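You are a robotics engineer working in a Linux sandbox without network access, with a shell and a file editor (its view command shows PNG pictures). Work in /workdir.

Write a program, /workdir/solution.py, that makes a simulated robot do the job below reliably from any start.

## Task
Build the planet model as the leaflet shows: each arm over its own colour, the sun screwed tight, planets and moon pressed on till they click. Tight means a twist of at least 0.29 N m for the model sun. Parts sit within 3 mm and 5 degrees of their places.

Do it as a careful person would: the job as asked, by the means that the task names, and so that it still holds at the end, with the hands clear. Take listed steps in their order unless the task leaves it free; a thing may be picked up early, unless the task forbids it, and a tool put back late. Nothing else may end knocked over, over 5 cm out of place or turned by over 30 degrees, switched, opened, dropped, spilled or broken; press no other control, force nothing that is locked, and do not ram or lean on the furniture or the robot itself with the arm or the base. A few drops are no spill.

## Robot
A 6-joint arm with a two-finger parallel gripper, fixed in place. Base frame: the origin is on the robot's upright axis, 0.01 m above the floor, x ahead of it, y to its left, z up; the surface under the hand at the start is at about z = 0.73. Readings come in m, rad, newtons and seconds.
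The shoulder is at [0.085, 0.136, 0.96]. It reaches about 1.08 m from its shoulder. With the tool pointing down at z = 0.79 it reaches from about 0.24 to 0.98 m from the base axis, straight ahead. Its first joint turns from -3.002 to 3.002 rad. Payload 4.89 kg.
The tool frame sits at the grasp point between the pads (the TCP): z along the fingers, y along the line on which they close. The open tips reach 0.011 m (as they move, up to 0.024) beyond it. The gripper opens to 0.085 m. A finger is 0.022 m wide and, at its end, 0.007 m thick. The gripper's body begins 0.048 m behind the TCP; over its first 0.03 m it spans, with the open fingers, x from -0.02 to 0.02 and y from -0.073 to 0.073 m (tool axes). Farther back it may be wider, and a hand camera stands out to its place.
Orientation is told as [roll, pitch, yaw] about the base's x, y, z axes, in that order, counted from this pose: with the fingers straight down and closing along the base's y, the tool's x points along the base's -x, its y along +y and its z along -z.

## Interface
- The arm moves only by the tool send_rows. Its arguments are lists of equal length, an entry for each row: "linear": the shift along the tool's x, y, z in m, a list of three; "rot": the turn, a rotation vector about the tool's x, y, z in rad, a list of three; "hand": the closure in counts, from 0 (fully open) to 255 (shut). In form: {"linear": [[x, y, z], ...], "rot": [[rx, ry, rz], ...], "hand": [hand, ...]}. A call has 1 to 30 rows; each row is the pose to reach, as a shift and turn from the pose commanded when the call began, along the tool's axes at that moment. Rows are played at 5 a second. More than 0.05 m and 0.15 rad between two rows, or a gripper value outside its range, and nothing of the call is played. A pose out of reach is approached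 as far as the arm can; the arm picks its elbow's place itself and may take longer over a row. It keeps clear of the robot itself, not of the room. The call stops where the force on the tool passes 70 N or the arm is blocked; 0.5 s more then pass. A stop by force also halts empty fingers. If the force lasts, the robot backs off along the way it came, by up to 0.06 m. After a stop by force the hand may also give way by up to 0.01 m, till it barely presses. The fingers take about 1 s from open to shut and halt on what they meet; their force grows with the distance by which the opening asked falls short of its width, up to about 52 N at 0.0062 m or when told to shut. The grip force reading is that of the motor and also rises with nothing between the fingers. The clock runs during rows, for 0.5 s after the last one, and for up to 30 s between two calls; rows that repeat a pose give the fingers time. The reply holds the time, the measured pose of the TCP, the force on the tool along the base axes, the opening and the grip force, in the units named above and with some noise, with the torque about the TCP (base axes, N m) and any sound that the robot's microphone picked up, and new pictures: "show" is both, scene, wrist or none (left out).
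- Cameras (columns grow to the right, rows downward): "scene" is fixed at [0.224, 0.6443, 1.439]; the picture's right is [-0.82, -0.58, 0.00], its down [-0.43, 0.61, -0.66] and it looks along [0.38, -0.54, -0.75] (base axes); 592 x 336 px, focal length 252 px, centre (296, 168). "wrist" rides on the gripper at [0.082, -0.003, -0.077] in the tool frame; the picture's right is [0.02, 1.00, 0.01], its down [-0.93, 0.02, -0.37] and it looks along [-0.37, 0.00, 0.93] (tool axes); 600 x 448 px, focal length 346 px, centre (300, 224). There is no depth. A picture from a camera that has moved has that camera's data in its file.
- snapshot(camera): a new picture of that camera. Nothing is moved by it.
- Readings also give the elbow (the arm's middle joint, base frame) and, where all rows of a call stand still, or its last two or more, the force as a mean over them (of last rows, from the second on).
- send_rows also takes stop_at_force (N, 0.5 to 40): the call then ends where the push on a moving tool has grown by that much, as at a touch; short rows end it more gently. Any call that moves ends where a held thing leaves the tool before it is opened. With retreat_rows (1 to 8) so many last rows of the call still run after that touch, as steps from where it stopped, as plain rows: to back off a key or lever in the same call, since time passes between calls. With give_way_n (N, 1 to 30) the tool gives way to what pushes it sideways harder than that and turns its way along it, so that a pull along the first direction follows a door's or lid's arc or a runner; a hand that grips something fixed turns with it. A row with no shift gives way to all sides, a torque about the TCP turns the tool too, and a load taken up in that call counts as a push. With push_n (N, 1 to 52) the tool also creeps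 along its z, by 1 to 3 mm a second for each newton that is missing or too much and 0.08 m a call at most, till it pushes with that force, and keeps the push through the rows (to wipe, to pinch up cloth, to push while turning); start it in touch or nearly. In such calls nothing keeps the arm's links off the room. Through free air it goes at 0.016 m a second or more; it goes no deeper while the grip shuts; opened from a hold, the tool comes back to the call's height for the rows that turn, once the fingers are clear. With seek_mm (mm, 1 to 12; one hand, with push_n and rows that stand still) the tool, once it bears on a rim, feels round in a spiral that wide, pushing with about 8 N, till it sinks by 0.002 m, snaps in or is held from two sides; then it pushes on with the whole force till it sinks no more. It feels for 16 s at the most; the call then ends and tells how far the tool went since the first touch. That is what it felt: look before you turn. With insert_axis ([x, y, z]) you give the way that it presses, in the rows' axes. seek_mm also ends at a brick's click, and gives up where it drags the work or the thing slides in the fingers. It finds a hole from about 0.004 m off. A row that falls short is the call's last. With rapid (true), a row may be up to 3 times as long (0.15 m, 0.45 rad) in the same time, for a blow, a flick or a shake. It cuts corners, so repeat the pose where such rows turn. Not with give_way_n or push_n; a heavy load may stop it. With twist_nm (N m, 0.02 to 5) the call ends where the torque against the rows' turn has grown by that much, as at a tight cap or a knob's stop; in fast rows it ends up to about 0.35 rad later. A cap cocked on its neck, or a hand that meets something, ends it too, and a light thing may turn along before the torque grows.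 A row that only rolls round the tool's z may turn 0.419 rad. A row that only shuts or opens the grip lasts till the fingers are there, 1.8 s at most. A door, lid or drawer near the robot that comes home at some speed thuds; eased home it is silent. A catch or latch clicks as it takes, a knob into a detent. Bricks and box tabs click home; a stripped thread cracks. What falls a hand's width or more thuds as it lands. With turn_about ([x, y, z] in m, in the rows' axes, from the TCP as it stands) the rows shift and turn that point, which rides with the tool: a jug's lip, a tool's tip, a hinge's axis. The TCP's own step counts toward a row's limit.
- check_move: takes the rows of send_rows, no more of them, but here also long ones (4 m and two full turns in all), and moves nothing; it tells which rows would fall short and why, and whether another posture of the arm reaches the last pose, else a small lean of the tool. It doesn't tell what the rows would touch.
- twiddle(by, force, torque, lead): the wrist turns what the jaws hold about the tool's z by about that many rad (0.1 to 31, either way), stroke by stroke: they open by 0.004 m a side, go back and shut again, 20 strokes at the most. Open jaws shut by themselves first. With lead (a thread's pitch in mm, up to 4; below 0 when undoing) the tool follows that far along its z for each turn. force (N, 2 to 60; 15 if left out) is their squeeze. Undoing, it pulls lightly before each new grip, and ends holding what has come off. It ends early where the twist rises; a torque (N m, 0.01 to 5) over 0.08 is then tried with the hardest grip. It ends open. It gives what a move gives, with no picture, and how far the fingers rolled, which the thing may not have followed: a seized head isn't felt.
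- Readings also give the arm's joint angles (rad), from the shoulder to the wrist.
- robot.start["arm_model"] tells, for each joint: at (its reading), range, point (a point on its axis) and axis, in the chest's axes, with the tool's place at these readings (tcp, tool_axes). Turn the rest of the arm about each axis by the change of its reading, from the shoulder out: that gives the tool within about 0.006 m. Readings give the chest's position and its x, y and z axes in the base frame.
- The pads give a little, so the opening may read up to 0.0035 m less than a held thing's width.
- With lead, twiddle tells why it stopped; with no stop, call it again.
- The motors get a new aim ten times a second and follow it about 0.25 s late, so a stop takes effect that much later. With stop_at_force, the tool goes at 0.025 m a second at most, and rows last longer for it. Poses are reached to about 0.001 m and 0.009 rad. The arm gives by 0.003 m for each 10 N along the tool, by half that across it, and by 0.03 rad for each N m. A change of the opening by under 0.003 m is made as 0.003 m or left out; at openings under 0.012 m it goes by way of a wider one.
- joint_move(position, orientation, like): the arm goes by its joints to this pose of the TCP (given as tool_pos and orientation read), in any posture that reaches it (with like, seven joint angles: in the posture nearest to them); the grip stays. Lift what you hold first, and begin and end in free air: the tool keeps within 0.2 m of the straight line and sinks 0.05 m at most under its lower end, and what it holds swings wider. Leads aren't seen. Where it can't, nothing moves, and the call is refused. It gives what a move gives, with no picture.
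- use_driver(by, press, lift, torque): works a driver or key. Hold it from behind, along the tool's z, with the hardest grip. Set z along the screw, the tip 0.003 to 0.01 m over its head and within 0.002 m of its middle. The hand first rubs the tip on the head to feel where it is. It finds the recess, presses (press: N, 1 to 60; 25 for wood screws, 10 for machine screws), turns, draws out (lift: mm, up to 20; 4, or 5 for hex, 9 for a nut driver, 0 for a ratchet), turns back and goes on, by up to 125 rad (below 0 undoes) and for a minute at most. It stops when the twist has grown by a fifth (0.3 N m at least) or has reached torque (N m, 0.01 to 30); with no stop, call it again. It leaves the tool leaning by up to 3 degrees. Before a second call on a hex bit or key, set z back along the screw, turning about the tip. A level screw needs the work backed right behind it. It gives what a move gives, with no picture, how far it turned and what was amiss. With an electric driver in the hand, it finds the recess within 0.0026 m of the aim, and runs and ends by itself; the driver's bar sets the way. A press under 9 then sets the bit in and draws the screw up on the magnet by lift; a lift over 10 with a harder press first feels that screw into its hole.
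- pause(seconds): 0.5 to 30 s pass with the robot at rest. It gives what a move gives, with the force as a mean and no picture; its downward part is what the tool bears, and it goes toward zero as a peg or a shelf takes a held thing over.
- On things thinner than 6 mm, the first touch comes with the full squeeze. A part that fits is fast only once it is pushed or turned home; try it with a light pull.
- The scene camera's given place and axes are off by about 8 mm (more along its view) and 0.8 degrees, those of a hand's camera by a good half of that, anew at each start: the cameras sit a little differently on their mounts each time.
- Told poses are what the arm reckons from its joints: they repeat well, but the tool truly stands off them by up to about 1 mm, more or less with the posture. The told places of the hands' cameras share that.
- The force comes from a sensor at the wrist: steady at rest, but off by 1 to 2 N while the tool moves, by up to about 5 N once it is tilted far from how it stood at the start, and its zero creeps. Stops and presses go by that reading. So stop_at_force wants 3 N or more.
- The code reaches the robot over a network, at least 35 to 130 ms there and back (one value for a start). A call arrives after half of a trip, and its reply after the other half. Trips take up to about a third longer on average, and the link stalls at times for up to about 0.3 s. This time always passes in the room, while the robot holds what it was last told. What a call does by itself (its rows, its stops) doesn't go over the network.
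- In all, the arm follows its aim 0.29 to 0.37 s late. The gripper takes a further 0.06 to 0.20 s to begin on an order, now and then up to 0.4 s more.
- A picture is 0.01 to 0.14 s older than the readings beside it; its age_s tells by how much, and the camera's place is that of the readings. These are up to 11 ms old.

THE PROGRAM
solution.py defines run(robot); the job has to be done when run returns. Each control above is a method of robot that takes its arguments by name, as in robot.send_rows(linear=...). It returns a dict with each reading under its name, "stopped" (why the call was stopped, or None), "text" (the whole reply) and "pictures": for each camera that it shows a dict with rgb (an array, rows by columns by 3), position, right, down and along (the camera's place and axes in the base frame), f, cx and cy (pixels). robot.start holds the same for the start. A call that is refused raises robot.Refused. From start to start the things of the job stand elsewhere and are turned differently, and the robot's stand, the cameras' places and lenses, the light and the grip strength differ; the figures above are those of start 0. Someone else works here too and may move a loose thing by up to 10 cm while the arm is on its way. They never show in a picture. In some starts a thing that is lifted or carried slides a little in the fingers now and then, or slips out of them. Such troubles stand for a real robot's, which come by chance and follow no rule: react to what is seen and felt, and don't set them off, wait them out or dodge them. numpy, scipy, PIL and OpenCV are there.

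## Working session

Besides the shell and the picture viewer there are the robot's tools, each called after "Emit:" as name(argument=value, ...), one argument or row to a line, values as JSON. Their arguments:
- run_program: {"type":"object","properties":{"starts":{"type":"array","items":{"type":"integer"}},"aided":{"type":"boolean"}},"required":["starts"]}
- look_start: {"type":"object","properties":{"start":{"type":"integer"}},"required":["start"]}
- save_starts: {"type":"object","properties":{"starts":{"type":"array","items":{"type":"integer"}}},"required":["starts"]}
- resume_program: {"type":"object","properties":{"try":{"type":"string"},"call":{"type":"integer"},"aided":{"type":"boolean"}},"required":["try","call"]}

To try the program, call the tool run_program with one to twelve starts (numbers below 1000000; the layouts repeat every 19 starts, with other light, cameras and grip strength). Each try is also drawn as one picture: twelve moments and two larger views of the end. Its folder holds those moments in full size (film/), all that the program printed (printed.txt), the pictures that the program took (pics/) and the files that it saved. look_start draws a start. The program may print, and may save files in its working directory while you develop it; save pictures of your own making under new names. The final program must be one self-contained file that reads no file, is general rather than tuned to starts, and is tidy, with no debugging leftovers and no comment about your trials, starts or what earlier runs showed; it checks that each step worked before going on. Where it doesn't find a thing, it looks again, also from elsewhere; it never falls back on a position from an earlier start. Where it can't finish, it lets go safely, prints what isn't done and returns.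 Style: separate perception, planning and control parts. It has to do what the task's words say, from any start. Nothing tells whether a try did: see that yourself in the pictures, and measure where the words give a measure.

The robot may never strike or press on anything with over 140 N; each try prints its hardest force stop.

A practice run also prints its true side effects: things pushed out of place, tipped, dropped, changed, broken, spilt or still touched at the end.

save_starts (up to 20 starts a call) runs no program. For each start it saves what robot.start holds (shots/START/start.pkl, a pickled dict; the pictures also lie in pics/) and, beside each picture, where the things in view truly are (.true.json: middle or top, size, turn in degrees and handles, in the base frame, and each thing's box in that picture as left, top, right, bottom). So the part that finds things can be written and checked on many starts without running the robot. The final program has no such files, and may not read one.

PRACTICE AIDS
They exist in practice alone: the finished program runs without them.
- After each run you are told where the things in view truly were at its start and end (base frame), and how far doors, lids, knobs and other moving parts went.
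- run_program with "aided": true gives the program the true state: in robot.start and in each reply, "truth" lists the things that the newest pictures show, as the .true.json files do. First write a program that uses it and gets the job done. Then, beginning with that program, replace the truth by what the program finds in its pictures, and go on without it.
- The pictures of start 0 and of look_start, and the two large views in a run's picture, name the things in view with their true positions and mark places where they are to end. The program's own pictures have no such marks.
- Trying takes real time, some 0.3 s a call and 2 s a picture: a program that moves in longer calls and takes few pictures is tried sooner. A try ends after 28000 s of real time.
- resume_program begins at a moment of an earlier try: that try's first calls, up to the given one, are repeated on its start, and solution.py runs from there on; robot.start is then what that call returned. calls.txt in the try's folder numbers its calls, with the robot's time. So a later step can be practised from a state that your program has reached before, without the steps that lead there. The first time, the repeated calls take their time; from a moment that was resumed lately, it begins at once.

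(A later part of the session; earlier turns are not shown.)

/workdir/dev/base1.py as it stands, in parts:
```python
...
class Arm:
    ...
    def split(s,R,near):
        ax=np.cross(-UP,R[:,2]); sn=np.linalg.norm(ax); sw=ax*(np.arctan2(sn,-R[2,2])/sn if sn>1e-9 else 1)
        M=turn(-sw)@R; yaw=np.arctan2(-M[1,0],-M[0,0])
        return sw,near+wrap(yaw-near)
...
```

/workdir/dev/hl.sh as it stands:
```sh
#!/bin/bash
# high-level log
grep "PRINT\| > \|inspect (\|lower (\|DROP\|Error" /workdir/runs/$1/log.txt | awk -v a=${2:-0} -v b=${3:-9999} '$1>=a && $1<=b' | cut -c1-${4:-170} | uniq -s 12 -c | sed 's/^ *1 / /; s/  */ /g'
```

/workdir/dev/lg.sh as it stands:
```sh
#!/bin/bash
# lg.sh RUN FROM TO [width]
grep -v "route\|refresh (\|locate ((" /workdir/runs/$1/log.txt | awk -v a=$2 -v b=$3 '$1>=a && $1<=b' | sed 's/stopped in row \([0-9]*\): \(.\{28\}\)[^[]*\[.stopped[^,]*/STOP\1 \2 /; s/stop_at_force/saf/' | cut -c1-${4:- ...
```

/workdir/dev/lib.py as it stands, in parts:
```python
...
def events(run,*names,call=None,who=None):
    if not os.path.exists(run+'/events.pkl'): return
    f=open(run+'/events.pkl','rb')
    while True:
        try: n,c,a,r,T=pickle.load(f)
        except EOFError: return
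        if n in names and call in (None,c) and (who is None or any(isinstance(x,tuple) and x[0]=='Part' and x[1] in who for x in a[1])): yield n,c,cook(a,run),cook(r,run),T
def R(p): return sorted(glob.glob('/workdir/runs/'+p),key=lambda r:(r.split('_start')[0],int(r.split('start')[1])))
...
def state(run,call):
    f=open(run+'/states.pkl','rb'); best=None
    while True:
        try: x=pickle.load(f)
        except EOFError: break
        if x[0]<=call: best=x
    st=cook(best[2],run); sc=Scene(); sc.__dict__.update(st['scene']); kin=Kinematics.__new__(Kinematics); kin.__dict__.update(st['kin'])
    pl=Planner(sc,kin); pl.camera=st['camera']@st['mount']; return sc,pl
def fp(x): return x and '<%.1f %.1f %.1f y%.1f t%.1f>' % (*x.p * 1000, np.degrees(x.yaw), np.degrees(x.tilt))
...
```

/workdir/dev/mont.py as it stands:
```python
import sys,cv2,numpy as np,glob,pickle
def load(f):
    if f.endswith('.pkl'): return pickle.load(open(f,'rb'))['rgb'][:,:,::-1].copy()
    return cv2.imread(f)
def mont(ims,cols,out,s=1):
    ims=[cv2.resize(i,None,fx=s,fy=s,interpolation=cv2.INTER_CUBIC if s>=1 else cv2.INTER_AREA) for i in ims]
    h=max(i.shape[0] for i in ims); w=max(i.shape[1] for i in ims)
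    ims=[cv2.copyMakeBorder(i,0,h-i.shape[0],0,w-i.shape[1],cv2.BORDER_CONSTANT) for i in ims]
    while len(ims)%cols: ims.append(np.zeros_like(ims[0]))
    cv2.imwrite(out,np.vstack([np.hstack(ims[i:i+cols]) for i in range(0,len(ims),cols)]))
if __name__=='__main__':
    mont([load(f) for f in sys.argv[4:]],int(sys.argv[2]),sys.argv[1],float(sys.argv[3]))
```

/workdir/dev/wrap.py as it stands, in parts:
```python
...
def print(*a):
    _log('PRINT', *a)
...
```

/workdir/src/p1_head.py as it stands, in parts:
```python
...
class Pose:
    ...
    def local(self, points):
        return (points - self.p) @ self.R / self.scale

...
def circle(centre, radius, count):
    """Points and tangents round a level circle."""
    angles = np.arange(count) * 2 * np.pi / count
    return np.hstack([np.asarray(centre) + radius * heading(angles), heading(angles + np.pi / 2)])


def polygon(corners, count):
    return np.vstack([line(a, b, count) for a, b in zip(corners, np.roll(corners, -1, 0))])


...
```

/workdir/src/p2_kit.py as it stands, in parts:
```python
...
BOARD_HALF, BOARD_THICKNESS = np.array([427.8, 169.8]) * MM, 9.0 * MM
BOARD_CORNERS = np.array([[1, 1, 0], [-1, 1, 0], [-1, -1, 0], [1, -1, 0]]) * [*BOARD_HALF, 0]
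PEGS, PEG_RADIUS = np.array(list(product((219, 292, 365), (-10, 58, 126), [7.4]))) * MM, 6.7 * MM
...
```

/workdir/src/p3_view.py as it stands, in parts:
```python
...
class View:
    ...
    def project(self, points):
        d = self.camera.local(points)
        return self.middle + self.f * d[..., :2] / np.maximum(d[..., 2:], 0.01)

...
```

```bash
cd /workdir; dev/hl.sh 032_start53 570 740 200; dev/lg.sh 032_start53 586 590 220
```

```text
 572 1235.3 lower ( <617.0 161.3 869.7 y1.2 t0.0> 0.0093 4 0.001) -> -0.0006661 end<616.6 161.2 869.0 y1.4 t0.1>
 577 1242.9 > install ( Earth)
 585 1266.1 inspect ( Earth) -> <867.5 -195.5 745.3 y-18.1 t89.7> TRUE@585 [0.867, -0.195, 0.745] y160.0 t90 z[0.73, 0.76]
 585 1266.1 > rehouse ( Earth)
 585 1266.1 > pick ( Earth (<5.5 0.0 20.5 y99.0 t113.0> 0.02104 0.03304 [0. 0. 1.]))
 590 1275.8 PRINT Earth: the fingers met something on the way down
 590 1275.8 > install ( Earth)
 600 1300.8 inspect ( Earth) -> <867.5 -195.7 745.5 y-17.5 t89.7> TRUE@600 [0.867, -0.195, 0.745] y160.0 t90 z[0.73, 0.76]
 600 1300.8 > rehouse ( Earth)
 600 1300.8 > pick ( Earth (<5.5 0.0 20.5 y101.2 t107.5> 0.02104 0.03304 [0. 0. 1.]))
 605 1312.2 PRINT Earth: the fingers met something on the way down
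 605 1312.2 > install ( Earth)
 615 1337.2 inspect ( Earth) -> <867.4 -195.8 745.5 y-18.4 t89.5> TRUE@615 [0.867, -0.195, 0.745] y160.0 t90 z[0.73, 0.76]
 615 1337.2 > rehouse ( Earth)
 615 1337.2 > pick ( Earth (<5.5 0.0 20.5 y101.7 t107.5> 0.02104 0.03304 [0. 0. 1.]))
 620 1348.4 PRINT Earth: the fingers met something on the way down
 620 1348.4 > install ( Earth)
 631 1377.3 inspect ( Earth) -> <867.6 -195.9 745.5 y-20.3 t89.8> TRUE@631 [0.867, -0.195, 0.745] y160.0 t90 z[0.73, 0.76]
 631 1377.3 > rehouse ( Earth)
 631 1377.3 > pick ( Earth (<5.5 0.0 20.5 y102.9 t107.1> 0.02104 0.03304 [0. 0. 1.]))
 636 1386.8 PRINT Earth: the fingers met something on the way down
 636 1386.8 > install ( Earth)
 646 1411.6 inspect ( Earth) -> <867.3 -195.7 745.6 y-17.8 t89.5> TRUE@646 [0.867, -0.195, 0.745] y160.0 t90 z[0.73, 0.76]
 646 1411.6 > rehouse ( Earth)
 646 1411.6 > pick ( Earth (<5.5 0.0 20.5 y101.3 t107.6> 0.02104 0.03304 [0. 0. 1.]))
 651 1422.8 PRINT Earth: the fingers met something on the way down
 651 1422.8 > install ( Earth)
 662 1452.0 inspect ( Earth) -> <867.6 -195.8 745.5 y-21.1 t90.0> TRUE@662 [0.867, -0.195, 0.745] y160.0 t90 z[0.73, 0.76]
 662 1452.0 > rehouse ( Earth)
 662 1452.0 > pick ( Earth (<5.5 0.0 20.5 y103.4 t106.8> 0.02104 0.03304 [0. 0. 1.]))
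 667 1461.5 PRINT Earth: the fingers met something on the way down
 667 1461.5 > install ( Mars)
 684 1499.6 inspect ( Mars) -> <819.8 -24.5 752.1 y0.0 t0.0> 1.1s TRUE@684 [0.819, -0.024, 0.752] y99.0 t60 z[0.737, 0.767]
 684 1499.6 > pick ( Mars (<0.0 0.0 17.6 y100.0 t180.0> 0.0176 0.0296 [0. 0. 1.]))
 698 1523.6 lower ( <549.2 154.9 845.4 y31.4 t0.0> 0.0093 4 0.001) -> 0.00522 end<549.2 155.1 850.6 y31.2 t0.1>
 700 1526.6 lower ( <550.1 154.9 845.4 y31.4 t0.0> 0.0093 4 0.001) -> 0.00512 end<550.3 154.2 850.5 y31.2 t0.1>
 702 1529.7 lower ( <549.7 155.6 845.4 y31.4 t0.0> 0.0093 4 0.001) -> 0.00492 end<550.0 156.4 850.3 y31.2 t0.1>
 704 1532.8 lower ( <548.8 155.6 845.4 y31.4 t0.0> 0.0093 4 0.001) -> 0.00512 end<548.2 155.1 850.5 y31.2 t0.1>
 706 1535.8 lower ( <548.3 154.9 845.4 y31.4 t0.0> 0.0093 4 0.001) -> 0.00502 end<548.4 155.6 850.4 y31.2 t0.1>
 708 1538.9 lower ( <548.8 154.1 845.4 y31.4 t0.0> 0.0093 4 0.001) -> 0.00502 end<549.1 153.4 850.4 y31.2 t0.1>
 710 1542.0 lower ( <549.7 154.1 845.4 y31.4 t0.0> 0.0093 4 0.001) -> 0.00532 end<549.7 154.7 850.7 y31.2 t0.1>
 712 1545.1 lower ( <551.0 154.9 845.4 y31.4 t0.0> 0.0093 4 0.001) -> 0.00522 end<550.8 154.8 850.6 y31.2 t0.1>
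 714 1548.2 lower ( <550.7 155.9 845.4 y31.4 t0.0> 0.0093 4 0.001) -> 0.00512 end<550.5 155.8 850.5 y31.2 t0.1>
 716 1551.2 lower ( <549.8 156.6 845.4 y31.4 t0.0> 0.0093 4 0.001) -> 0.00512 end<550.4 156.8 850.5 y31.2 t0.1>
 718 1554.3 lower ( <548.7 156.6 845.4 y31.4 t0.0> 0.0093 4 0.001) -> 0.00492 end<548.3 156.4 850.3 y31.2 t0.1>
 720 1557.4 lower ( <547.8 155.9 845.4 y31.4 t0.0> 0.0093 4 0.001) -> 0.00492 end<548.5 156.4 850.3 y31.2 t0.1>
 722 1560.5 lower ( <547.4 154.9 845.4 y31.4 t0.0> 0.0093 4 0.001) -> 0.00522 end<547.5 155.3 850.6 y31.2 t0.1>
 724 1563.6 lower ( <547.8 153.8 845.4 y31.4 t0.0> 0.0093 4 0.001) -> 0.00512 end<547.7 153.6 850.5 y31.2 t0.1>
 726 1566.7 lower ( <548.7 153.2 845.4 y31.4 t0.0> 0.0093 4 0.001) -> 0.00502 end<548.8 153.2 850.4 y31.2 t0.1>
 728 1569.8 lower ( <549.8 153.2 845.4 y31.4 t0.0> 0.0093 4 0.001) -> 0.00522 end<549.6 153.4 850.6 y31.2 t0.1>
 730 1572.9 lower ( <550.7 153.8 845.4 y31.4 t0.0> 0.0093 4 0.001) -> 0.00512 end<550.8 153.6 850.5 y31.2 t0.1>
 731 1574.5 PRINT Mars: its hole doesn't find the pin
 731 1574.5 > set_down ( T61)
 736 1581.9 lower ( <611.0 29.4 753.5 y30.0 t0.0> 0.006 3 0.0015) -> -0.001122 end<611.0 29.5 752.4 y30.0 t0.2>
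 740 1588.3 > install ( Mars)
 586 1268.0     . 2 156  [0.8645, -0.1228, 0.8223] [0.012, -0.658, -1.41] F [0.8, -1.9, 0.5] T -0.01 w 0.0332  
 587 1270.5     . 9 156  [0.8674, -0.2084, 0.8046] [0.003, 0.417, -1.567] F [0.2, -0.8, 0.7] T 0.04 w 0.0332  
 588 1271.7     . 2 156 {'show': 'wrist'} [0.8674, -0.2083, 0.8048] [0.003, 0.417, -1.567] F [0.5, -0.6, 0.9] T 0.05 w 0.0332  
 588 1271.7 confirm (Earth <867.5 -195.5 745.3 y-18.1 t89.7> v588) -> <868.0 -195.9 745.3 y-18.1 t89.7>  TRUE@588 [0.867, -0.195, 0.745] y160.0 t90 z[0.73, 0.76]
 589 1274.2     . 9 156 {'saf': 5} [0.8678, -0.2095, 0.7673] [0.003, 0.417, -1.567] F [1.0, -1.7, 1.7] T 0.06 w 0.0332 STOP9 the force on the tool change , as far along as the tool got"]
 590 1275.8     . 4 156  [0.8676, -0.2093, 0.8097] [0.005, 0.417, -1.567] F [0.5, -0.6, -0.1] T 0.04 w 0.0332  
 590 1275.8 PRINT Earth: the fingers met something on the way down
 590 1275.8 > install ( Earth)
```

```bash
cd /workdir && dev/lg.sh 032_start44 95 98 230;  dev/lg.sh 032_start49 264 267 230; dev/lg.sh 032_start53 113 116 230
```

```text
  95  221.4     . 2 255 {'show': 'wrist'} [0.4506, 0.5817, 0.9393] [0.011, -0.002, -1.747] F [-0.2, 1.0, -0.3] T -0.04 w 0.0295  
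  95  221.4 measure_held (teal arm <450.9 581.7 913.2 y79.5 t0.2> <450.6 581.7 939.3 y79.9 t179.4> v95 True) -> <450.9 581.7 912.7 y79.5 t1.3>  TRUE@95 [0.466, 0.658, 0.928] y79.0 t0 z[0.914, 0.943]
  95  221.4 track_stand (<450.9 582.4 739.3 y34.5 t0.0> v95) -> <451.2 582.4 739.3 y34.5 t0.0>  TRUE@95 [0.452, 0.582, 0.816] y35.0 t0 z[0.74, 0.891]
  96  222.7     . 2 255  [0.4508, 0.5842, 0.9217] [0.012, -0.022, -1.747] F [0.6, -0.1, 0.9] T 0.01 w 0.0295  
  97  224.9     . 15 255 {'saf': 9, 'give_way_n': 2} [0.451, 0.5837, 0.8906] [0.011, -0.022, -1.74] F [0.0, 1.0, -1.0] T 0.19 w 0.0295 STOP9 the force on the tool change , as far along as the tool got"]
  97  224.9 lower ( <451.2 582.4 827.1 y79.5 t0.0> 0.068 9 0.005) -> 0.03695  end<451.2 583.2 864.0 y79.9 t0.2>
  98  226.6     . 5 255  [0.4507, 0.5836, 0.9409] [0.012, -0.023, -1.738] F [0.4, 0.0, -1.0] T -0.03 w 0.0295  
  98  226.6 PRINT teal arm: it doesn't go down the post
  98  226.6 > set_down ( T27)
 264  613.7     . 2 255 {'show': 'wrist'} [0.6702, 0.2381, 0.9374] [-0.007, -0.002, 1.18] F [-0.2, 0.1, -0.4] T 0.0 w 0.0229  
 264  613.7 measure_held (sleeve <670.5 237.8 912.4 y48.0 t0.1> <670.2 238.1 937.4 y-112.4 t179.6> v264 True) -> <670.3 237.9 912.1 y46.3 t0.9>  TRUE@264 [0.67, 0.238, 0.921] y144.0 t2 z[0.912, 0.93]
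 264  613.7 track_stand (<669.6 238.5 740.9 y3.0 t0.0> v264) -> <669.1 238.6 740.9 y3.0 t0.0>  TRUE@264 [0.669, 0.239, 0.815] y-42.0 t0 z[0.741, 0.89]
 265  615.1     . 2 255  [0.6678, 0.2396, 0.92] [-0.007, -0.016, 1.206] F [-0.2, -0.2, 0.4] T 0.02 w 0.0229  
 266  617.3     . 8 255 {'saf': 9, 'give_way_n': 2} [0.6687, 0.2388, 0.8932] [-0.009, -0.019, 1.202] F [0.1, 0.2, 2.1] T 0.0 w 0.0229 STOP8 the force on the tool change , as far along as the tool got"]
 266  617.3 lower ( <669.1 238.6 859.4 y48.0 t0.0> 0.03519 9 0.005) -> 0.008453  end<669.1 239.0 867.9 y47.6 t0.2>
 267  618.8     . 4 255  [0.6686, 0.2388, 0.9377] [-0.011, -0.019, 1.195] F [0.1, -0.3, -1.0] T 0.0 w 0.0229  
 267  618.8 PRINT sleeve: it doesn't go down the post
 267  618.8 > set_down ( T61)
 113  260.9     . 2 255 {'show': 'wrist'} [0.6164, 0.2232, 0.9361] [-0.007, -0.004, 2.529] F [0.5, -1.0, 0.3] T 0.01 w 0.0279  
 113  260.9 measure_held (brown arm <615.7 222.8 912.5 y-45.0 t0.3> <616.4 223.2 936.1 y-35.1 t179.5> v113 True) -> <615.9 223.0 911.7 y-44.9 t1.6>  TRUE@113 [0.662, 0.177, 0.926] y-45.0 t1 z[0.912, 0.94]
 113  260.9 track_stand (<615.3 222.8 743.6 y0.1 t0.0> v113) -> <614.6 223.5 743.6 y0.2 t0.0>  TRUE@113 [0.614, 0.224, 0.817] y45.0 t0 z[0.743, 0.89]
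 114  262.3     . 2 255  [0.6161, 0.2235, 0.9189] [-0.005, -0.028, 2.529] F [0.3, -1.2, 0.1] T 0.03 w 0.0279  
 115  264.4     . 15 255 {'saf': 9, 'give_way_n': 2} [0.6155, 0.2233, 0.8919] [-0.005, -0.028, 2.529] F [-1.8, -0.6, -1.5] T 0.02 w 0.0279 STOP8 the force on the tool change , as far along as the tool got"]
 115  264.4 lower ( <614.6 223.5 826.9 y-44.8 t0.0> 0.068 9 0.005) -> 0.0406  end<614.5 223.4 867.5 y-44.9 t0.2>
 116  266.0     . 4 255  [0.615, 0.2231, 0.938] [-0.005, -0.028, 2.529] F [0.3, -0.9, -0.5] T 0.0 w 0.0279  
 116  266.0 PRINT brown arm: it doesn't go down the post
 116  266.0 > set_down ( T46)
```

```bash
cd /workdir/dev && cat > t_brd.py <<'E'
from lib import *
ims=[]
for s in sys.argv[1:]:
    rn,c=s.split(':'); run=R(rn)[0]; sc,pl=state(run,int(c))
    for n,c,a,r,T in events(run,'orient_ball',call=int(c)):
        k,P,V,b,_=a; print(fp(b),b.local(P.p),BOARD_HALF)
        for v in V[:3]:
            im=v.c['rgb'][:,:,::-1].copy()
            for u in v.project(b(np.vstack([polygon(BOARD_CORNERS,200)[:,:3],BOARD_CORNERS,PEGS]))):
                if abs(u).max()<2000: cv2.circle(im,tuple(u.round().astype(int).tolist()),1,(0,0,255),-1)
            ims.append(im)
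mont(ims,3,'/workdir/tmp/m.png',.85)
E
python t_brd.py 032_start53:585
```

```text
<696.3 217.0 743.6 y-90.8 t0.0> [0.4169 0.1801 0.0018] [0.4278 0.1698]
```

View /workdir/tmp/m.png

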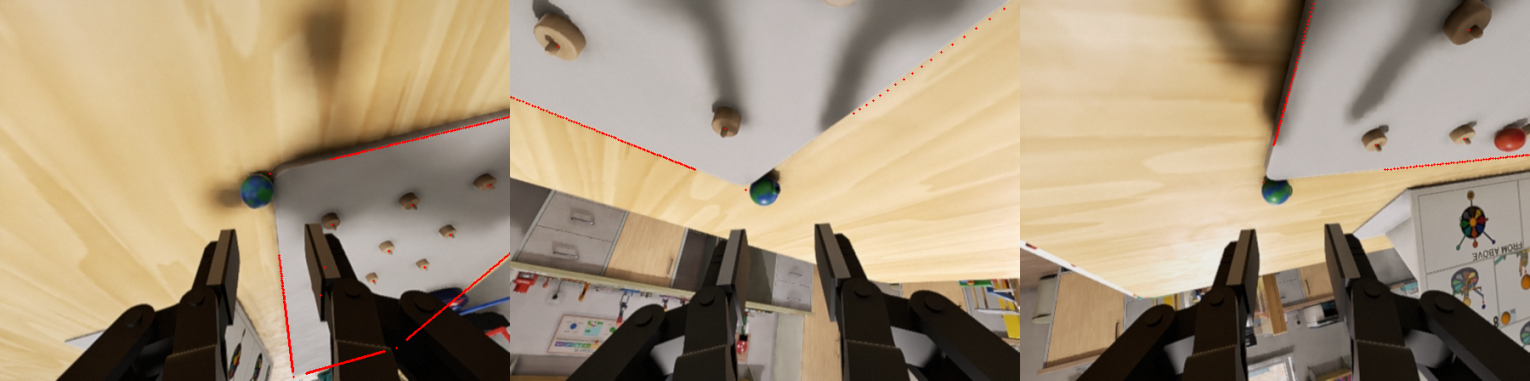

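```bash
cd /workdir && wc -l src/* && cat src/p5*
```

```text
   124 src/p1_head.py
   199 src/p2_kit.py
   183 src/p3_view.py
   476 src/p4_find.py
   412 src/p5_plan.py
   334 src/p6_hand.py
   277 src/p7_job.py
  2005 total
# ======================================================================================================================
# Planning
# ======================================================================================================================

HOVER = 0.042
TRAVEL_ROOM = 0.015
TRAVEL_LEVELS = np.array([0, 0.09, 0.12, 0.16, 0.2, 0.24, 0.3, 0.38])
TOPPLED = 1.0
POST_BETWEEN_FINGERS = 0.064
BOX_MARGINS = np.array([0.6, 1, 3, 0.6, 1, 3, 4, 5, 5, 6, 6]) * MM

Posture = namedtuple("Posture", "spin spare body")
# The part's pose in the tool frame, the fingers' gap on it and before, and the side from which the hand comes.
Grasp = namedtuple("Grasp", "held width opening side")
# Poses at which a part may be let go, each with a cost; what stands round them; whether they are on the model.
Target = namedtuple("Target", "goals obstacles final", defaults=[False])


def lean(axes):
    """The angle between the fingers and straight down."""
    return np.arccos(np.clip(-axes[2, 2], -1, 1))


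def tip_reach(opening):
    """How far the finger tips stand beyond the TCP."""
    return np.interp(opening / MM, [0, 18, 25, 35, 52, 68, 85], [23.2, 23.6, 23.3, 22.3, 19.7, 16.4, 10.2]) * MM


def hand_boxes(opening):
    """The hand as boxes (lowest and highest corner) in the tool frame; the first six are the fingers."""
    w, t = opening / 2 / MM, tip_reach(opening) / MM
    finger = [[(-11, w, t - 18), (11, w + 8, t)], [(-14, w, t - 38), (14, w + 17, t - 18)],
              [(-20, w - 2, -78), (20, max(w + 31, 62), t - 38)]]
    mirrored = [[(a[0], -b[1], a[2]), (b[0], -a[1], b[2])] for a, b in finger]
    body = [[(-20, -40, -78), (20, 40, -48)], [(-45, -45, -240), (45, 45, -78)], [(-58, -17, -118), (-35, 17, -64)],
            [(62, -24, -110), (102, 24, -66)], [(35, -20, -130), (80, 20, -90)]]
    return np.array(finger + mirrored + body) * MM


def box_corners(boxes):
    return boxes[:, list(product((0, 1), repeat=3)), np.arange(3)]


def backed_off(tool, by, side=UP):
    """The tool drawn along its pads toward this side."""
    return tool.shifted(by * unit(side - tool.R[:, 1] * (tool.R[:, 1] @ side)))


def hides(obstacles, eye, point, radius):
    """Whether something stands between the eye and a thing of this radius."""
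    sight = np.linspace(point + unit(eye - point) * (radius + 0.012), eye, 25)
    return gap_between(beads(sight, 0.6 * radius), obstacles) < 0


def ranked(options, penalty):
    """Yields (cost, option) pairs by cost plus penalty(option), working out only the penalties that matter."""
    heap = [(cost, k, False, option) for k, (cost, option) in enumerate(options)]
    heapify(heap)
    while heap and heap[0][0] < np.inf:
        cost, k, complete, option = heappop(heap)
        if complete:
            yield cost, option
        else:
            heappush(heap, (cost + penalty(option), k, True, option))


def tightness(room, wanted):
    """A cost that grows as the room falls short of what is wanted."""
    return np.inf if room < 0 else max(1 - room / wanted, 0)


def rest_attitudes(part, pose):
    """The attitudes in which one move can leave a loose part, the best first. Hubs fall upright from a slant."""
    back, tilts, slants = swing(pose.R[:, 2], UP), [0.0], []
    if isinstance(part, Ball) and pose.tilt > 0.2:
        tilts += [0.15, *np.arange(part.fallen_tilt, pose.tilt - 0.3, 0.25), pose.tilt]
    elif isinstance(part, Arm) and pose.tilt > TOPPLED:
        slants = [turn([roll, 0, 0]) for roll in (-0.9, 0.9)] + [turn([0, -rise, 0]) for rise in (0.7, 0.85, 0.99)]
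        tilts = [pose.tilt]
    elif pose.tilt > TOPPLED:
        tilts = [0.3, 0.55, pose.tilt]
    most = 1.4 if type(part) is Ball else 2 * MAX_LEAN
    return slants + [turn(back - unit(back) * tilt) @ pose.R for tilt in tilts if pose.tilt - tilt < most]


def sameness(a, b):
    """A cost for leaving a part at the same tilt and in much the same place or heading as before."""
    return (abs(a.tilt - b.tilt) < 0.2) * (0.2 * (norm(a.p - b.p) < 0.05) + 0.8 * max(a.R[:, 0] @ b.R[:, 0], 0))


def settled(part, pose, board):
    """About where a part comes to rest that is let go on the board in this pose."""
    if isinstance(part, Ball) or pose.tilt > TOPPLED:
        return pose
    return Pose([*pose.p[:2], board.p[2]], turn(UP * pose.yaw), pose.scale)


class Kinematics:
    """The arm's geometry, read from the robot's own model."""

    def __init__(self, start):
        model = start["arm_model"]
        points, across, last = np.array(model["point"]), np.array(model["axis"][1]), np.array(model["axis"][6])
        wrist = points[6] + last * ((points[5] - points[6]) @ last)
        self.base = start["chest position"] + points[0]
        self.side, self.hand = (wrist - points[0]) @ across, norm(model["tcp"] - wrist)
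        self.upper, self.fore, self.link = norm(np.cross(np.diff([*points[[1, 3, 4]], wrist], axis=0), across))

    def posture(self, tool):
        """The wrist's unwrapped yaw, the angle left to the nearest joint limit and the lower arm as spheres."""
        x, _, z = tool.R.T
        wrist = tool.p - self.hand * z - self.base
        distance = max(norm(wrist[:2]), self.side)
        pan = bearing(wrist) - np.arcsin(self.side / distance)
        ahead, across, _ = turn(UP * pan).T
        slope = np.arctan2(z @ ahead, z[2]) - np.pi / 2
        link = ahead * np.sin(slope) + UP * np.cos(slope)
        end = wrist - self.link * link - self.side * across
        bend = np.arccos(np.clip((end @ end - self.upper ** 2 - self.fore ** 2) / (2 * self.upper * self.fore), -1, 1))
        roll = np.arctan2(-x @ np.cross(z, link), -x @ link)
        rise = np.arctan2(end[2], end @ ahead) - np.arctan2(np.sin(bend), self.fore / self.upper + np.cos(bend))
        forearm = end - np.outer([0, 0.08, 0.16], ahead * np.cos(rise) + UP * np.sin(rise))
        spare = min(3.0 - abs(roll), bend - 0.15, 2.65 - bend, (distance - self.side - 0.1) / self.side,
                    2 * np.arccos(abs(z @ across)) - 0.8)
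        return Posture(pan - roll, spare, beads(self.base + [wrist, wrist - self.link * link, *forearm], 0.06))

    def within_reach(self, tool):
        """The pose, drawn toward the robot if it is too far away."""
        choices = [tool.shifted(-heading(bearing(tool.p)) * inward) for inward in np.arange(0, 0.2, 0.02)]
        return next((choice for choice in choices if self.posture(choice).spare > 0), tool)

    def glide(self, a, b, step=0.045, angle=0.14):
        """Poses along the straight line from a to b, turning the way that the wrist has room for."""
        ends = []
        for tool in (a, b):
            tilt, spin = swing(-UP, tool.R[:, 2]), self.posture(tool).spin
            ends.append([*tool.p, *tilt, spin + wrap(bearing(-turn(-tilt) @ tool.R[:, 0]) - spin)])
        change = np.subtract(*ends)
        count = int(max(norm(change[:3]) / step, (norm(change[3:6]) + abs(change[6])) / angle)) + 1
        return [Pose(x[:3], turn(x[3:6]) @ tool_axes(x[6])) for x in np.linspace(*ends, count + 1)[1:]]


class Scene:
    """What is known about the work: where the fixtures are, which parts lie loose and which are built in."""

    def __init__(self):
        self.stand = self.board = self.leaflet = None
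        self.sectors, self.loose, self.built = {}, {}, []

    def expect_stand(self, stand):
        """Until the board is seen, takes it to lie under the stand, facing the robot."""
        self.stand, self.board = stand, Pose(stand.p, turn(UP * (bearing(stand.p) - np.pi / 2)))

    def seat(self, part):
        """The part's pose in the finished model."""
        if part in PLANETS:
            arm, pin = PLANETS[part]
            return self.seat(ARMS[arm]) @ Pose(ARMS[arm].pins[pin] + UP * (RISER_TOP + part.foot))
        below = sum(other.height for other in PARTS[:PARTS.index(part)])
        sector = self.sectors.get(part, self.sectors[SQUARE_ARM])
        return self.stand @ Pose(UP * (COLLAR_TOP + below + part.foot), SECTORS[sector])

    def peg(self, part):
        """How far the post or pin reaches above the underside of the seated part."""
        if part in PLANETS:
            return PIN_TOP - RISER_TOP
        return self.stand(UP * (POST_TOP + part.foot))[2] - self.seat(part).p[2]

    def drop(self, part):
        """How far above its seat a part has to be let go, because the post would meet the palm."""
        return max(self.peg(part) - POST_BETWEEN_FINGERS, 0)

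    def model(self, parts, drop=None):
        """These parts on the stand, as spheres, over the heights at which they may hang."""
        if drop is None:
            drop = min(map(self.drop, parts), default=0)
        return np.vstack([beads([], 0)] + [placed(part.body, self.seat(part).shifted(UP * z)) for part in parts
                                           for z in np.linspace(0, drop, int(np.ceil(drop / 0.03)) + 1)])

    def fixtures(self):
        """The stand, pegs and leaflet as spheres; a leaflet that wasn't seen counts as a wall behind the board."""
        leaflets = [self.leaflet] if self.leaflet else [self.board @ Pose([u, 0.2, 0]) for u in (-0.21, 0.21)]
        a, b, c, _ = LEAFLET_CORNERS
        sheet = np.linspace(a, b, 19)[:, None] + np.linspace(0, c - b, 14)
        return np.vstack([placed(STAND_BODY, self.stand), beads(self.board(PEGS - UP * 2 * MM), PEG_RADIUS)]
                         + [beads(leaflet(sheet), 0.018) for leaflet in leaflets])

    def taken(self, *but):
        """The loose parts, as spheres."""
        return np.vstack([beads([], 0)] + [placed(part.body, pose) for part, pose in self.loose.items() if part not in but])

    def obstacles(self, but=None, drop=None):
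        return np.vstack([self.fixtures(), self.taken(but), self.model(self.built, drop)])


class Planner:
    """Chooses routes, viewpoints, grasps and places that the arm reaches without touching anything."""

    def __init__(self, scene, kinematics):
        self.scene, self.kinematics = scene, kinematics
        self.camera = HERE  # the wrist camera's pose in the tool frame
        self.vacated = {part: [] for part in PARTS}  # the poses from which each part had to be moved

    def room(self, tool, opening, obstacles, floor=0.0):
        """How far the robot stays from the obstacles; negative where it would touch, be too low or not reach."""
        posture, boxes, board = self.kinematics.posture(tool), hand_boxes(opening), self.scene.board
        if posture.spare < 0 or posture.body[:, 2].min() < board.p[2] + floor + 0.08:
            return -1.0
        corners = tool(box_corners(boxes))
        if ((corners[..., 2] - ground(board, corners, 2.5 * MM)).min(1) < floor + BOX_MARGINS).any():
            return -1.0
        near = obstacles[(norm(obstacles[:, :3] - tool(-0.1 * UP)) < 0.19)
                         & (obstacles[:, 2] + obstacles[:, 3] > corners[..., 2].min() - 0.03)]
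        points = tool.local(near[:, None, :3])
        gaps = norm(np.maximum(boxes[:, 0] - points, points - boxes[:, 1]).clip(0)) - near[:, 3:] - BOX_MARGINS
        tall = obstacles[obstacles[:, 2] > posture.body[:, 2].min() - 0.11]
        return min(gaps.min(initial=0.03), gap_between(posture.body, tall))

    def access(self, tool, grasp, obstacles, side=UP):
        """The cost of bringing the open hand to this pose from this side and closing it on the part there."""
        if self.kinematics.posture(tool).spare < 0.08:
            return np.inf
        room = self.room(tool, grasp.width, obstacles)
        for distance in np.linspace(0, HOVER, 4 if side is UP else 8):
            if room >= 0:
                room = min(room, self.room(backed_off(tool, distance, side), grasp.opening, obstacles))
        return tightness(room, 5 * MM)

    def comes_free(self, part, tool, grasp, obstacles):
        """Whether the gripped part can be drawn out the way the hand came, and then lifted."""
        way = [backed_off(tool, distance, grasp.side) for distance in np.linspace(0, HOVER, 7)]
        way += [way[-1].shifted(UP * height) for height in np.arange(0.01, 0.1, 0.01)]
        gaps = [gap_between(placed(part.body, there @ grasp.held), obstacles) for there in way]
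        return min(gaps) > min(gaps[0], 0) - 1.5 * MM

    def travel_room(self, tool, opening, load, obstacles):
        """The room round the hand and its load (spheres in the tool frame), up to as much as travel wants."""
        carried = placed(load, tool)
        lowest = np.min(carried[:, 2] - carried[:, 3], initial=tool(box_corners(hand_boxes(opening)))[..., 2].min())
        tall = obstacles[obstacles[:, 2] + obstacles[:, 3] > lowest - TRAVEL_ROOM]
        height = lowest - self.scene.board.p[2]
        return min(self.room(tool, opening, tall), gap_between(carried, tall), height, TRAVEL_ROOM)

    def route(self, start, goal, opening, load=beads([], 0)):
        """The corners of a low, clear way for the hand and its load, or None."""
        obstacles, board = self.scene.obstacles(), self.scene.board

        def room(tool):
            return self.travel_room(tool, opening, load, obstacles)

        def clear(a, b, wanted):
            way = self.kinematics.glide(a, b, 0.018, 0.08)
            spins = [self.kinematics.posture(tool).spin for tool in way]
            return (abs(np.diff(spins)) < 1).all() and all(room(tool) >= wanted for tool in way)

        def raised(tool, level):
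            return self.kinematics.within_reach(tool.shifted(UP * max(level - tool.p[2], 0)))

        if self.kinematics.posture(goal).spare < 0:
            return None
        for detour, level in product((False, True), board.p[2] + TRAVEL_LEVELS):
            a, b = raised(start, level), raised(goal, level)
            way = self.kinematics.glide(a, b)
            corners = [a, Pose([*board.p[:2], level], way[len(way) // 2].R), b] if detour else [a, b]
            if (all(room(corner) >= TRAVEL_ROOM for corner in corners)
                    and all(clear(*leg, TRAVEL_ROOM) for leg in zip(corners, corners[1:]))
                    and all(clear(end, top, min(room(end) - MM, 3 * MM)) for end, top in ((start, a), (goal, b)))):
                return [c for c in corners if min(norm(c.p - start.p), norm(c.p - goal.p)) > MM] + [goal]
        return None

    def carrying_route(self, start, goal, opening, load):
        """Like route, but keeps the load near the table for as long as the way toward the goal is clear."""
        direct = self.route(start, goal, opening, load)
        if not direct or max(corner.p[2] for corner in direct) < start.p[2] + 0.04:
            return direct
        obstacles, stops = self.scene.obstacles(), []
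        for level, axes in product(self.scene.board.p[2] + TRAVEL_LEVELS[:2], (goal.R, start.R)):
            low = start.shifted(UP * max(level - start.p[2], 0))
            way = self.kinematics.glide(low, Pose([*goal.p[:2], low.p[2]], axes), 0.018, 0.08)
            free = list(takewhile(lambda tool: self.travel_room(tool, opening, load, obstacles) >= TRAVEL_ROOM, way))
            stops += free[:-4:-2]
        for stop in sorted(stops, key=lambda tool: norm(tool.p[:2] - goal.p[:2]) + tool.p[2]):
            legs = [self.route(a, b, opening, load) for a, b in ((start, stop), (stop, goal))]
            if all(legs):
                return legs[0] + legs[1]
        return direct

    def viewpoints(self, tool, opening, point, distance, slant, yaw=None, seen=(), radius=0.0, side=None):
        """Tool poses, the best first, that aim the camera at the point: from that side, or from others than those seen."""
        obstacles, spin, camera = self.scene.obstacles(), self.kinematics.posture(tool).spin, self.camera
        yaw = spin if yaw is None else yaw
        options = []
        for tilt, azimuth in [(0, 0), *product((0.25, 0.5, 0.8, 1.1), yaw + np.arange(12) * np.pi / 6)]:
            look = heading(azimuth) * np.sin(tilt) - UP * np.cos(tilt)
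            apart = min([norm(look - unit(point - view.camera.p)) for view in seen], default=2)
            amiss = max(1.4 * np.sin(slant) + 0.1 - apart, 0) if side is None else norm(look + side) + (apart < 0.2)
            options += [(abs(tilt - slant) + 3 * amiss + 2 * farther + 0.15 * abs(twist),
                         (look, distance * (1 + farther), yaw + twist))
                        for farther, twist in product((0, 0.15, 0.35, 0.6, 1), np.arange(-3, 5) * np.pi / 4)]

        def pose(look, away, facing):
            axes = turn(swing(tool_axes(facing) @ camera.R[:, 2], look)) @ tool_axes(facing)
            return Pose(point - look * away - axes @ camera.p, axes)

        def penalty(option):
            there = pose(*option)
            posture = self.kinematics.posture(there)
            if lean(there.R) > MAX_LEAN or posture.spare < 0.08 or self.room(there, opening, obstacles, 0.045) < 0.02:
                return np.inf
            return 0.1 * abs(posture.spin - spin) + 1.5 * (radius > 0 and hides(obstacles, there(camera.p), point, radius))

        return (pose(*option) for _, option in ranked(options, penalty))

    def mounting(self, part):
        """Where the part is let go on the model, with what stands round that place."""
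        seat, drop = self.scene.seat(part), self.scene.drop(part)
        turns = 1 if isinstance(part, Arm) else 4 if part is SLEEVE else 24
        obstacles = self.scene.obstacles(part, drop)
        return Target([(0.0, seat.shifted(UP * drop).turned(UP * 2 * np.pi * k / turns)) for k in range(turns)],
                      obstacles[norm(obstacles[:, :2] - seat.p[:2]) > part.radius], final=True)

    def parking(self, part, axes, near):
        """Free places on the board, clear of the finished model, for the part turned to these axes."""
        scene = self.scene
        obstacles = np.vstack([scene.obstacles(part), scene.model(PARTS)])
        spots = scene.board(level_grid(np.zeros(3), BOARD_HALF - 0.03, 0.012)).reshape(-1, 3)
        free = (norm(spots[:, None, :2] - obstacles[:, :2]) - obstacles[:, 3]).min(1) - part.radius
        inside = (BOARD_HALF - abs(scene.board.local(spots)[:, :2])).min(1)
        costs = (0.5 * norm(spots - near) + 30 * (0.03 - free).clip(0) + 4 * (0.07 - inside).clip(0)
                 + 5 * (abs(norm(spots[:, :2]) - 0.67) - 0.14).clip(0))
        height = max(np.max(part.body[:, 3] - part.body[:, :3] @ axes[2]), part.foot * axes[2, 2]) * scene.stand.scale
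        goals, costs = [], costs - costs.min()
        for _ in range(5 + 3 * isinstance(part, Arm)):
            cost, spot = costs.min(), spots[costs.argmin()]
            costs[norm(spots - spot) < 0.06] = np.inf
            for k in range(12):
                goal = Pose(spot + UP * height, turn(UP * k * np.pi / 6) @ axes, scene.stand.scale)
                body = np.vstack([placed(part.body, pose) for pose in (goal, settled(part, goal, scene.board))])
                if gap_between(body, obstacles) > 0.008 and (ground(scene.board, body[:, :3]) == spot[2]).all():
                    goals.append((cost + sum(sameness(goal, old) for old in self.vacated[part]), goal))
        return Target(goals, scene.obstacles(part))

    def placings(self, grasp, target, spin):
        """(cost, goal) for the goals at which the hand can let go of the part, the best first."""
        def penalty(goal):
            unseen = hides(target.obstacles, (goal @ hold)(self.camera.p) + UP * HOVER, goal.p - UP * 0.01, 0.012)
            return self.access(goal @ hold, grasp, target.obstacles) + 0.4 * unseen

        hold = grasp.held.inverse()
        postures = [self.kinematics.posture(goal @ hold) for _, goal in target.goals]
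        return ranked([(cost + 0.03 * abs(posture.spin - spin) + 0.3 * tightness(posture.spare, 0.4), goal)
                       for (cost, goal), posture in zip(target.goals, postures)], penalty)

    def holds(self, part, handle, goal, spin, straight):
        """(cost, tool pose) for the ways to hold a loose part by this handle that also suit the goal's tilt."""
        pose = self.scene.loose[part]
        anchor, reach = pose(handle.point), tip_reach(handle.width * pose.scale)
        grips = [(0.06 * k * (k + 1) + 40 * abs(offset), [offset, 0, reach - depth])
                 for k, depth in enumerate(handle.depths) for offset in ([0] if straight else [0, -5.5 * MM, 5.5 * MM])]
        for axes in handle.axes if type(part) is Ball else pose.R @ handle.axes:
            leans = np.array([lean(axes), lean(goal.R @ pose.R.T @ axes)])
            if leans.max() < handle.lean and not (straight and leans[0] > 0.01):
                posture = self.kinematics.posture(Pose(anchor - axes @ grips[0][1], axes))
                on_neck = isinstance(part, Ball) * abs(axes[:, 1] @ pose.R[:, 2])
                bar_hidden = isinstance(part, Arm) * min(1 - axes[:, 0] @ pose.R[:, 0], 1)
                cost = (0.3 * leans.sum() + 0.5 * leans @ leans + 2 * on_neck + 0.25 * bar_hidden
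                        + 0.03 * abs(posture.spin - spin) + 0.3 * tightness(posture.spare, 0.4))
                yield from ((cost + extra, Pose(anchor - axes @ point, axes)) for extra, point in grips)

    def grasp(self, part, target, spin, also=beads([], 0)):
        """The best way to take the loose part so that it can be put at the target, or None."""
        pose = self.scene.loose[part]
        own, others = placed(part.body, pose), np.vstack([self.scene.obstacles(part), also])
        others = others[norm(others[:, :3] - pose.p) < 0.45]
        options = []
        for handle in part.handles[:1 if target.final else None]:
            width = handle.width * pose.scale
            for cost, tool in self.holds(part, handle, target.goals[0][1], spin, part is SUN and target.final):
                sides = [UP] + [-tool.R[:, 2] * [1, 1, steep] for steep in (1, 0.1) if tool.R[2, 2] > -0.9]
                options += [(cost + 0.2 * (spare < 0.01) + 0.6 * k, (tool, width, width + spare, side))
                            for spare in (0.012, 0.007) for k, side in enumerate(sides)]

        def penalty(option):
            tool, *rest = option
            grasp, (_, aside, ahead) = Grasp(tool.inverse() @ pose, *rest), tool.local(own[:, :3]).T
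            pinched = (abs(aside) + own[:, 3] < 0.52 * grasp.width) & (ahead > -0.015)
            taking = self.access(tool, grasp, np.vstack([others, own[~pinched]]), grasp.side)
            if taking == np.inf or not self.comes_free(part, tool, grasp, others):
                return np.inf
            return taking + next(self.placings(grasp, target, self.kinematics.posture(tool).spin), [np.inf])[0]

        return next((Grasp(tool.inverse() @ pose, *rest) for _, (tool, *rest) in ranked(options, penalty)), None)

    def rehousing(self, part, spin):
        """A grasp and a target that put the part in a free place, as nearly upright as the hand can turn it."""
        pose = self.scene.loose[part]
        self.vacated[part].append(pose)
        for axes in rest_attitudes(part, pose):
            target = self.parking(part, axes, pose.p)
            grasp = target.goals and self.grasp(part, target, spin)
            if grasp:
                return grasp, target
        return None

    def in_the_way(self, part):
        """Whether the growing model would hit or cover the loose part before its turn comes."""
        flat = [1, 1, 0, 1]
        coming = self.scene.model(PARTS[:PARTS.index(part)])
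        gap = gap_between(placed(part.body, self.scene.loose[part]) * flat, coming * flat)
        return gap < 0.008 or (gap < 0.05 and not self.grasp(part, self.mounting(part), 0.0, coming))
```

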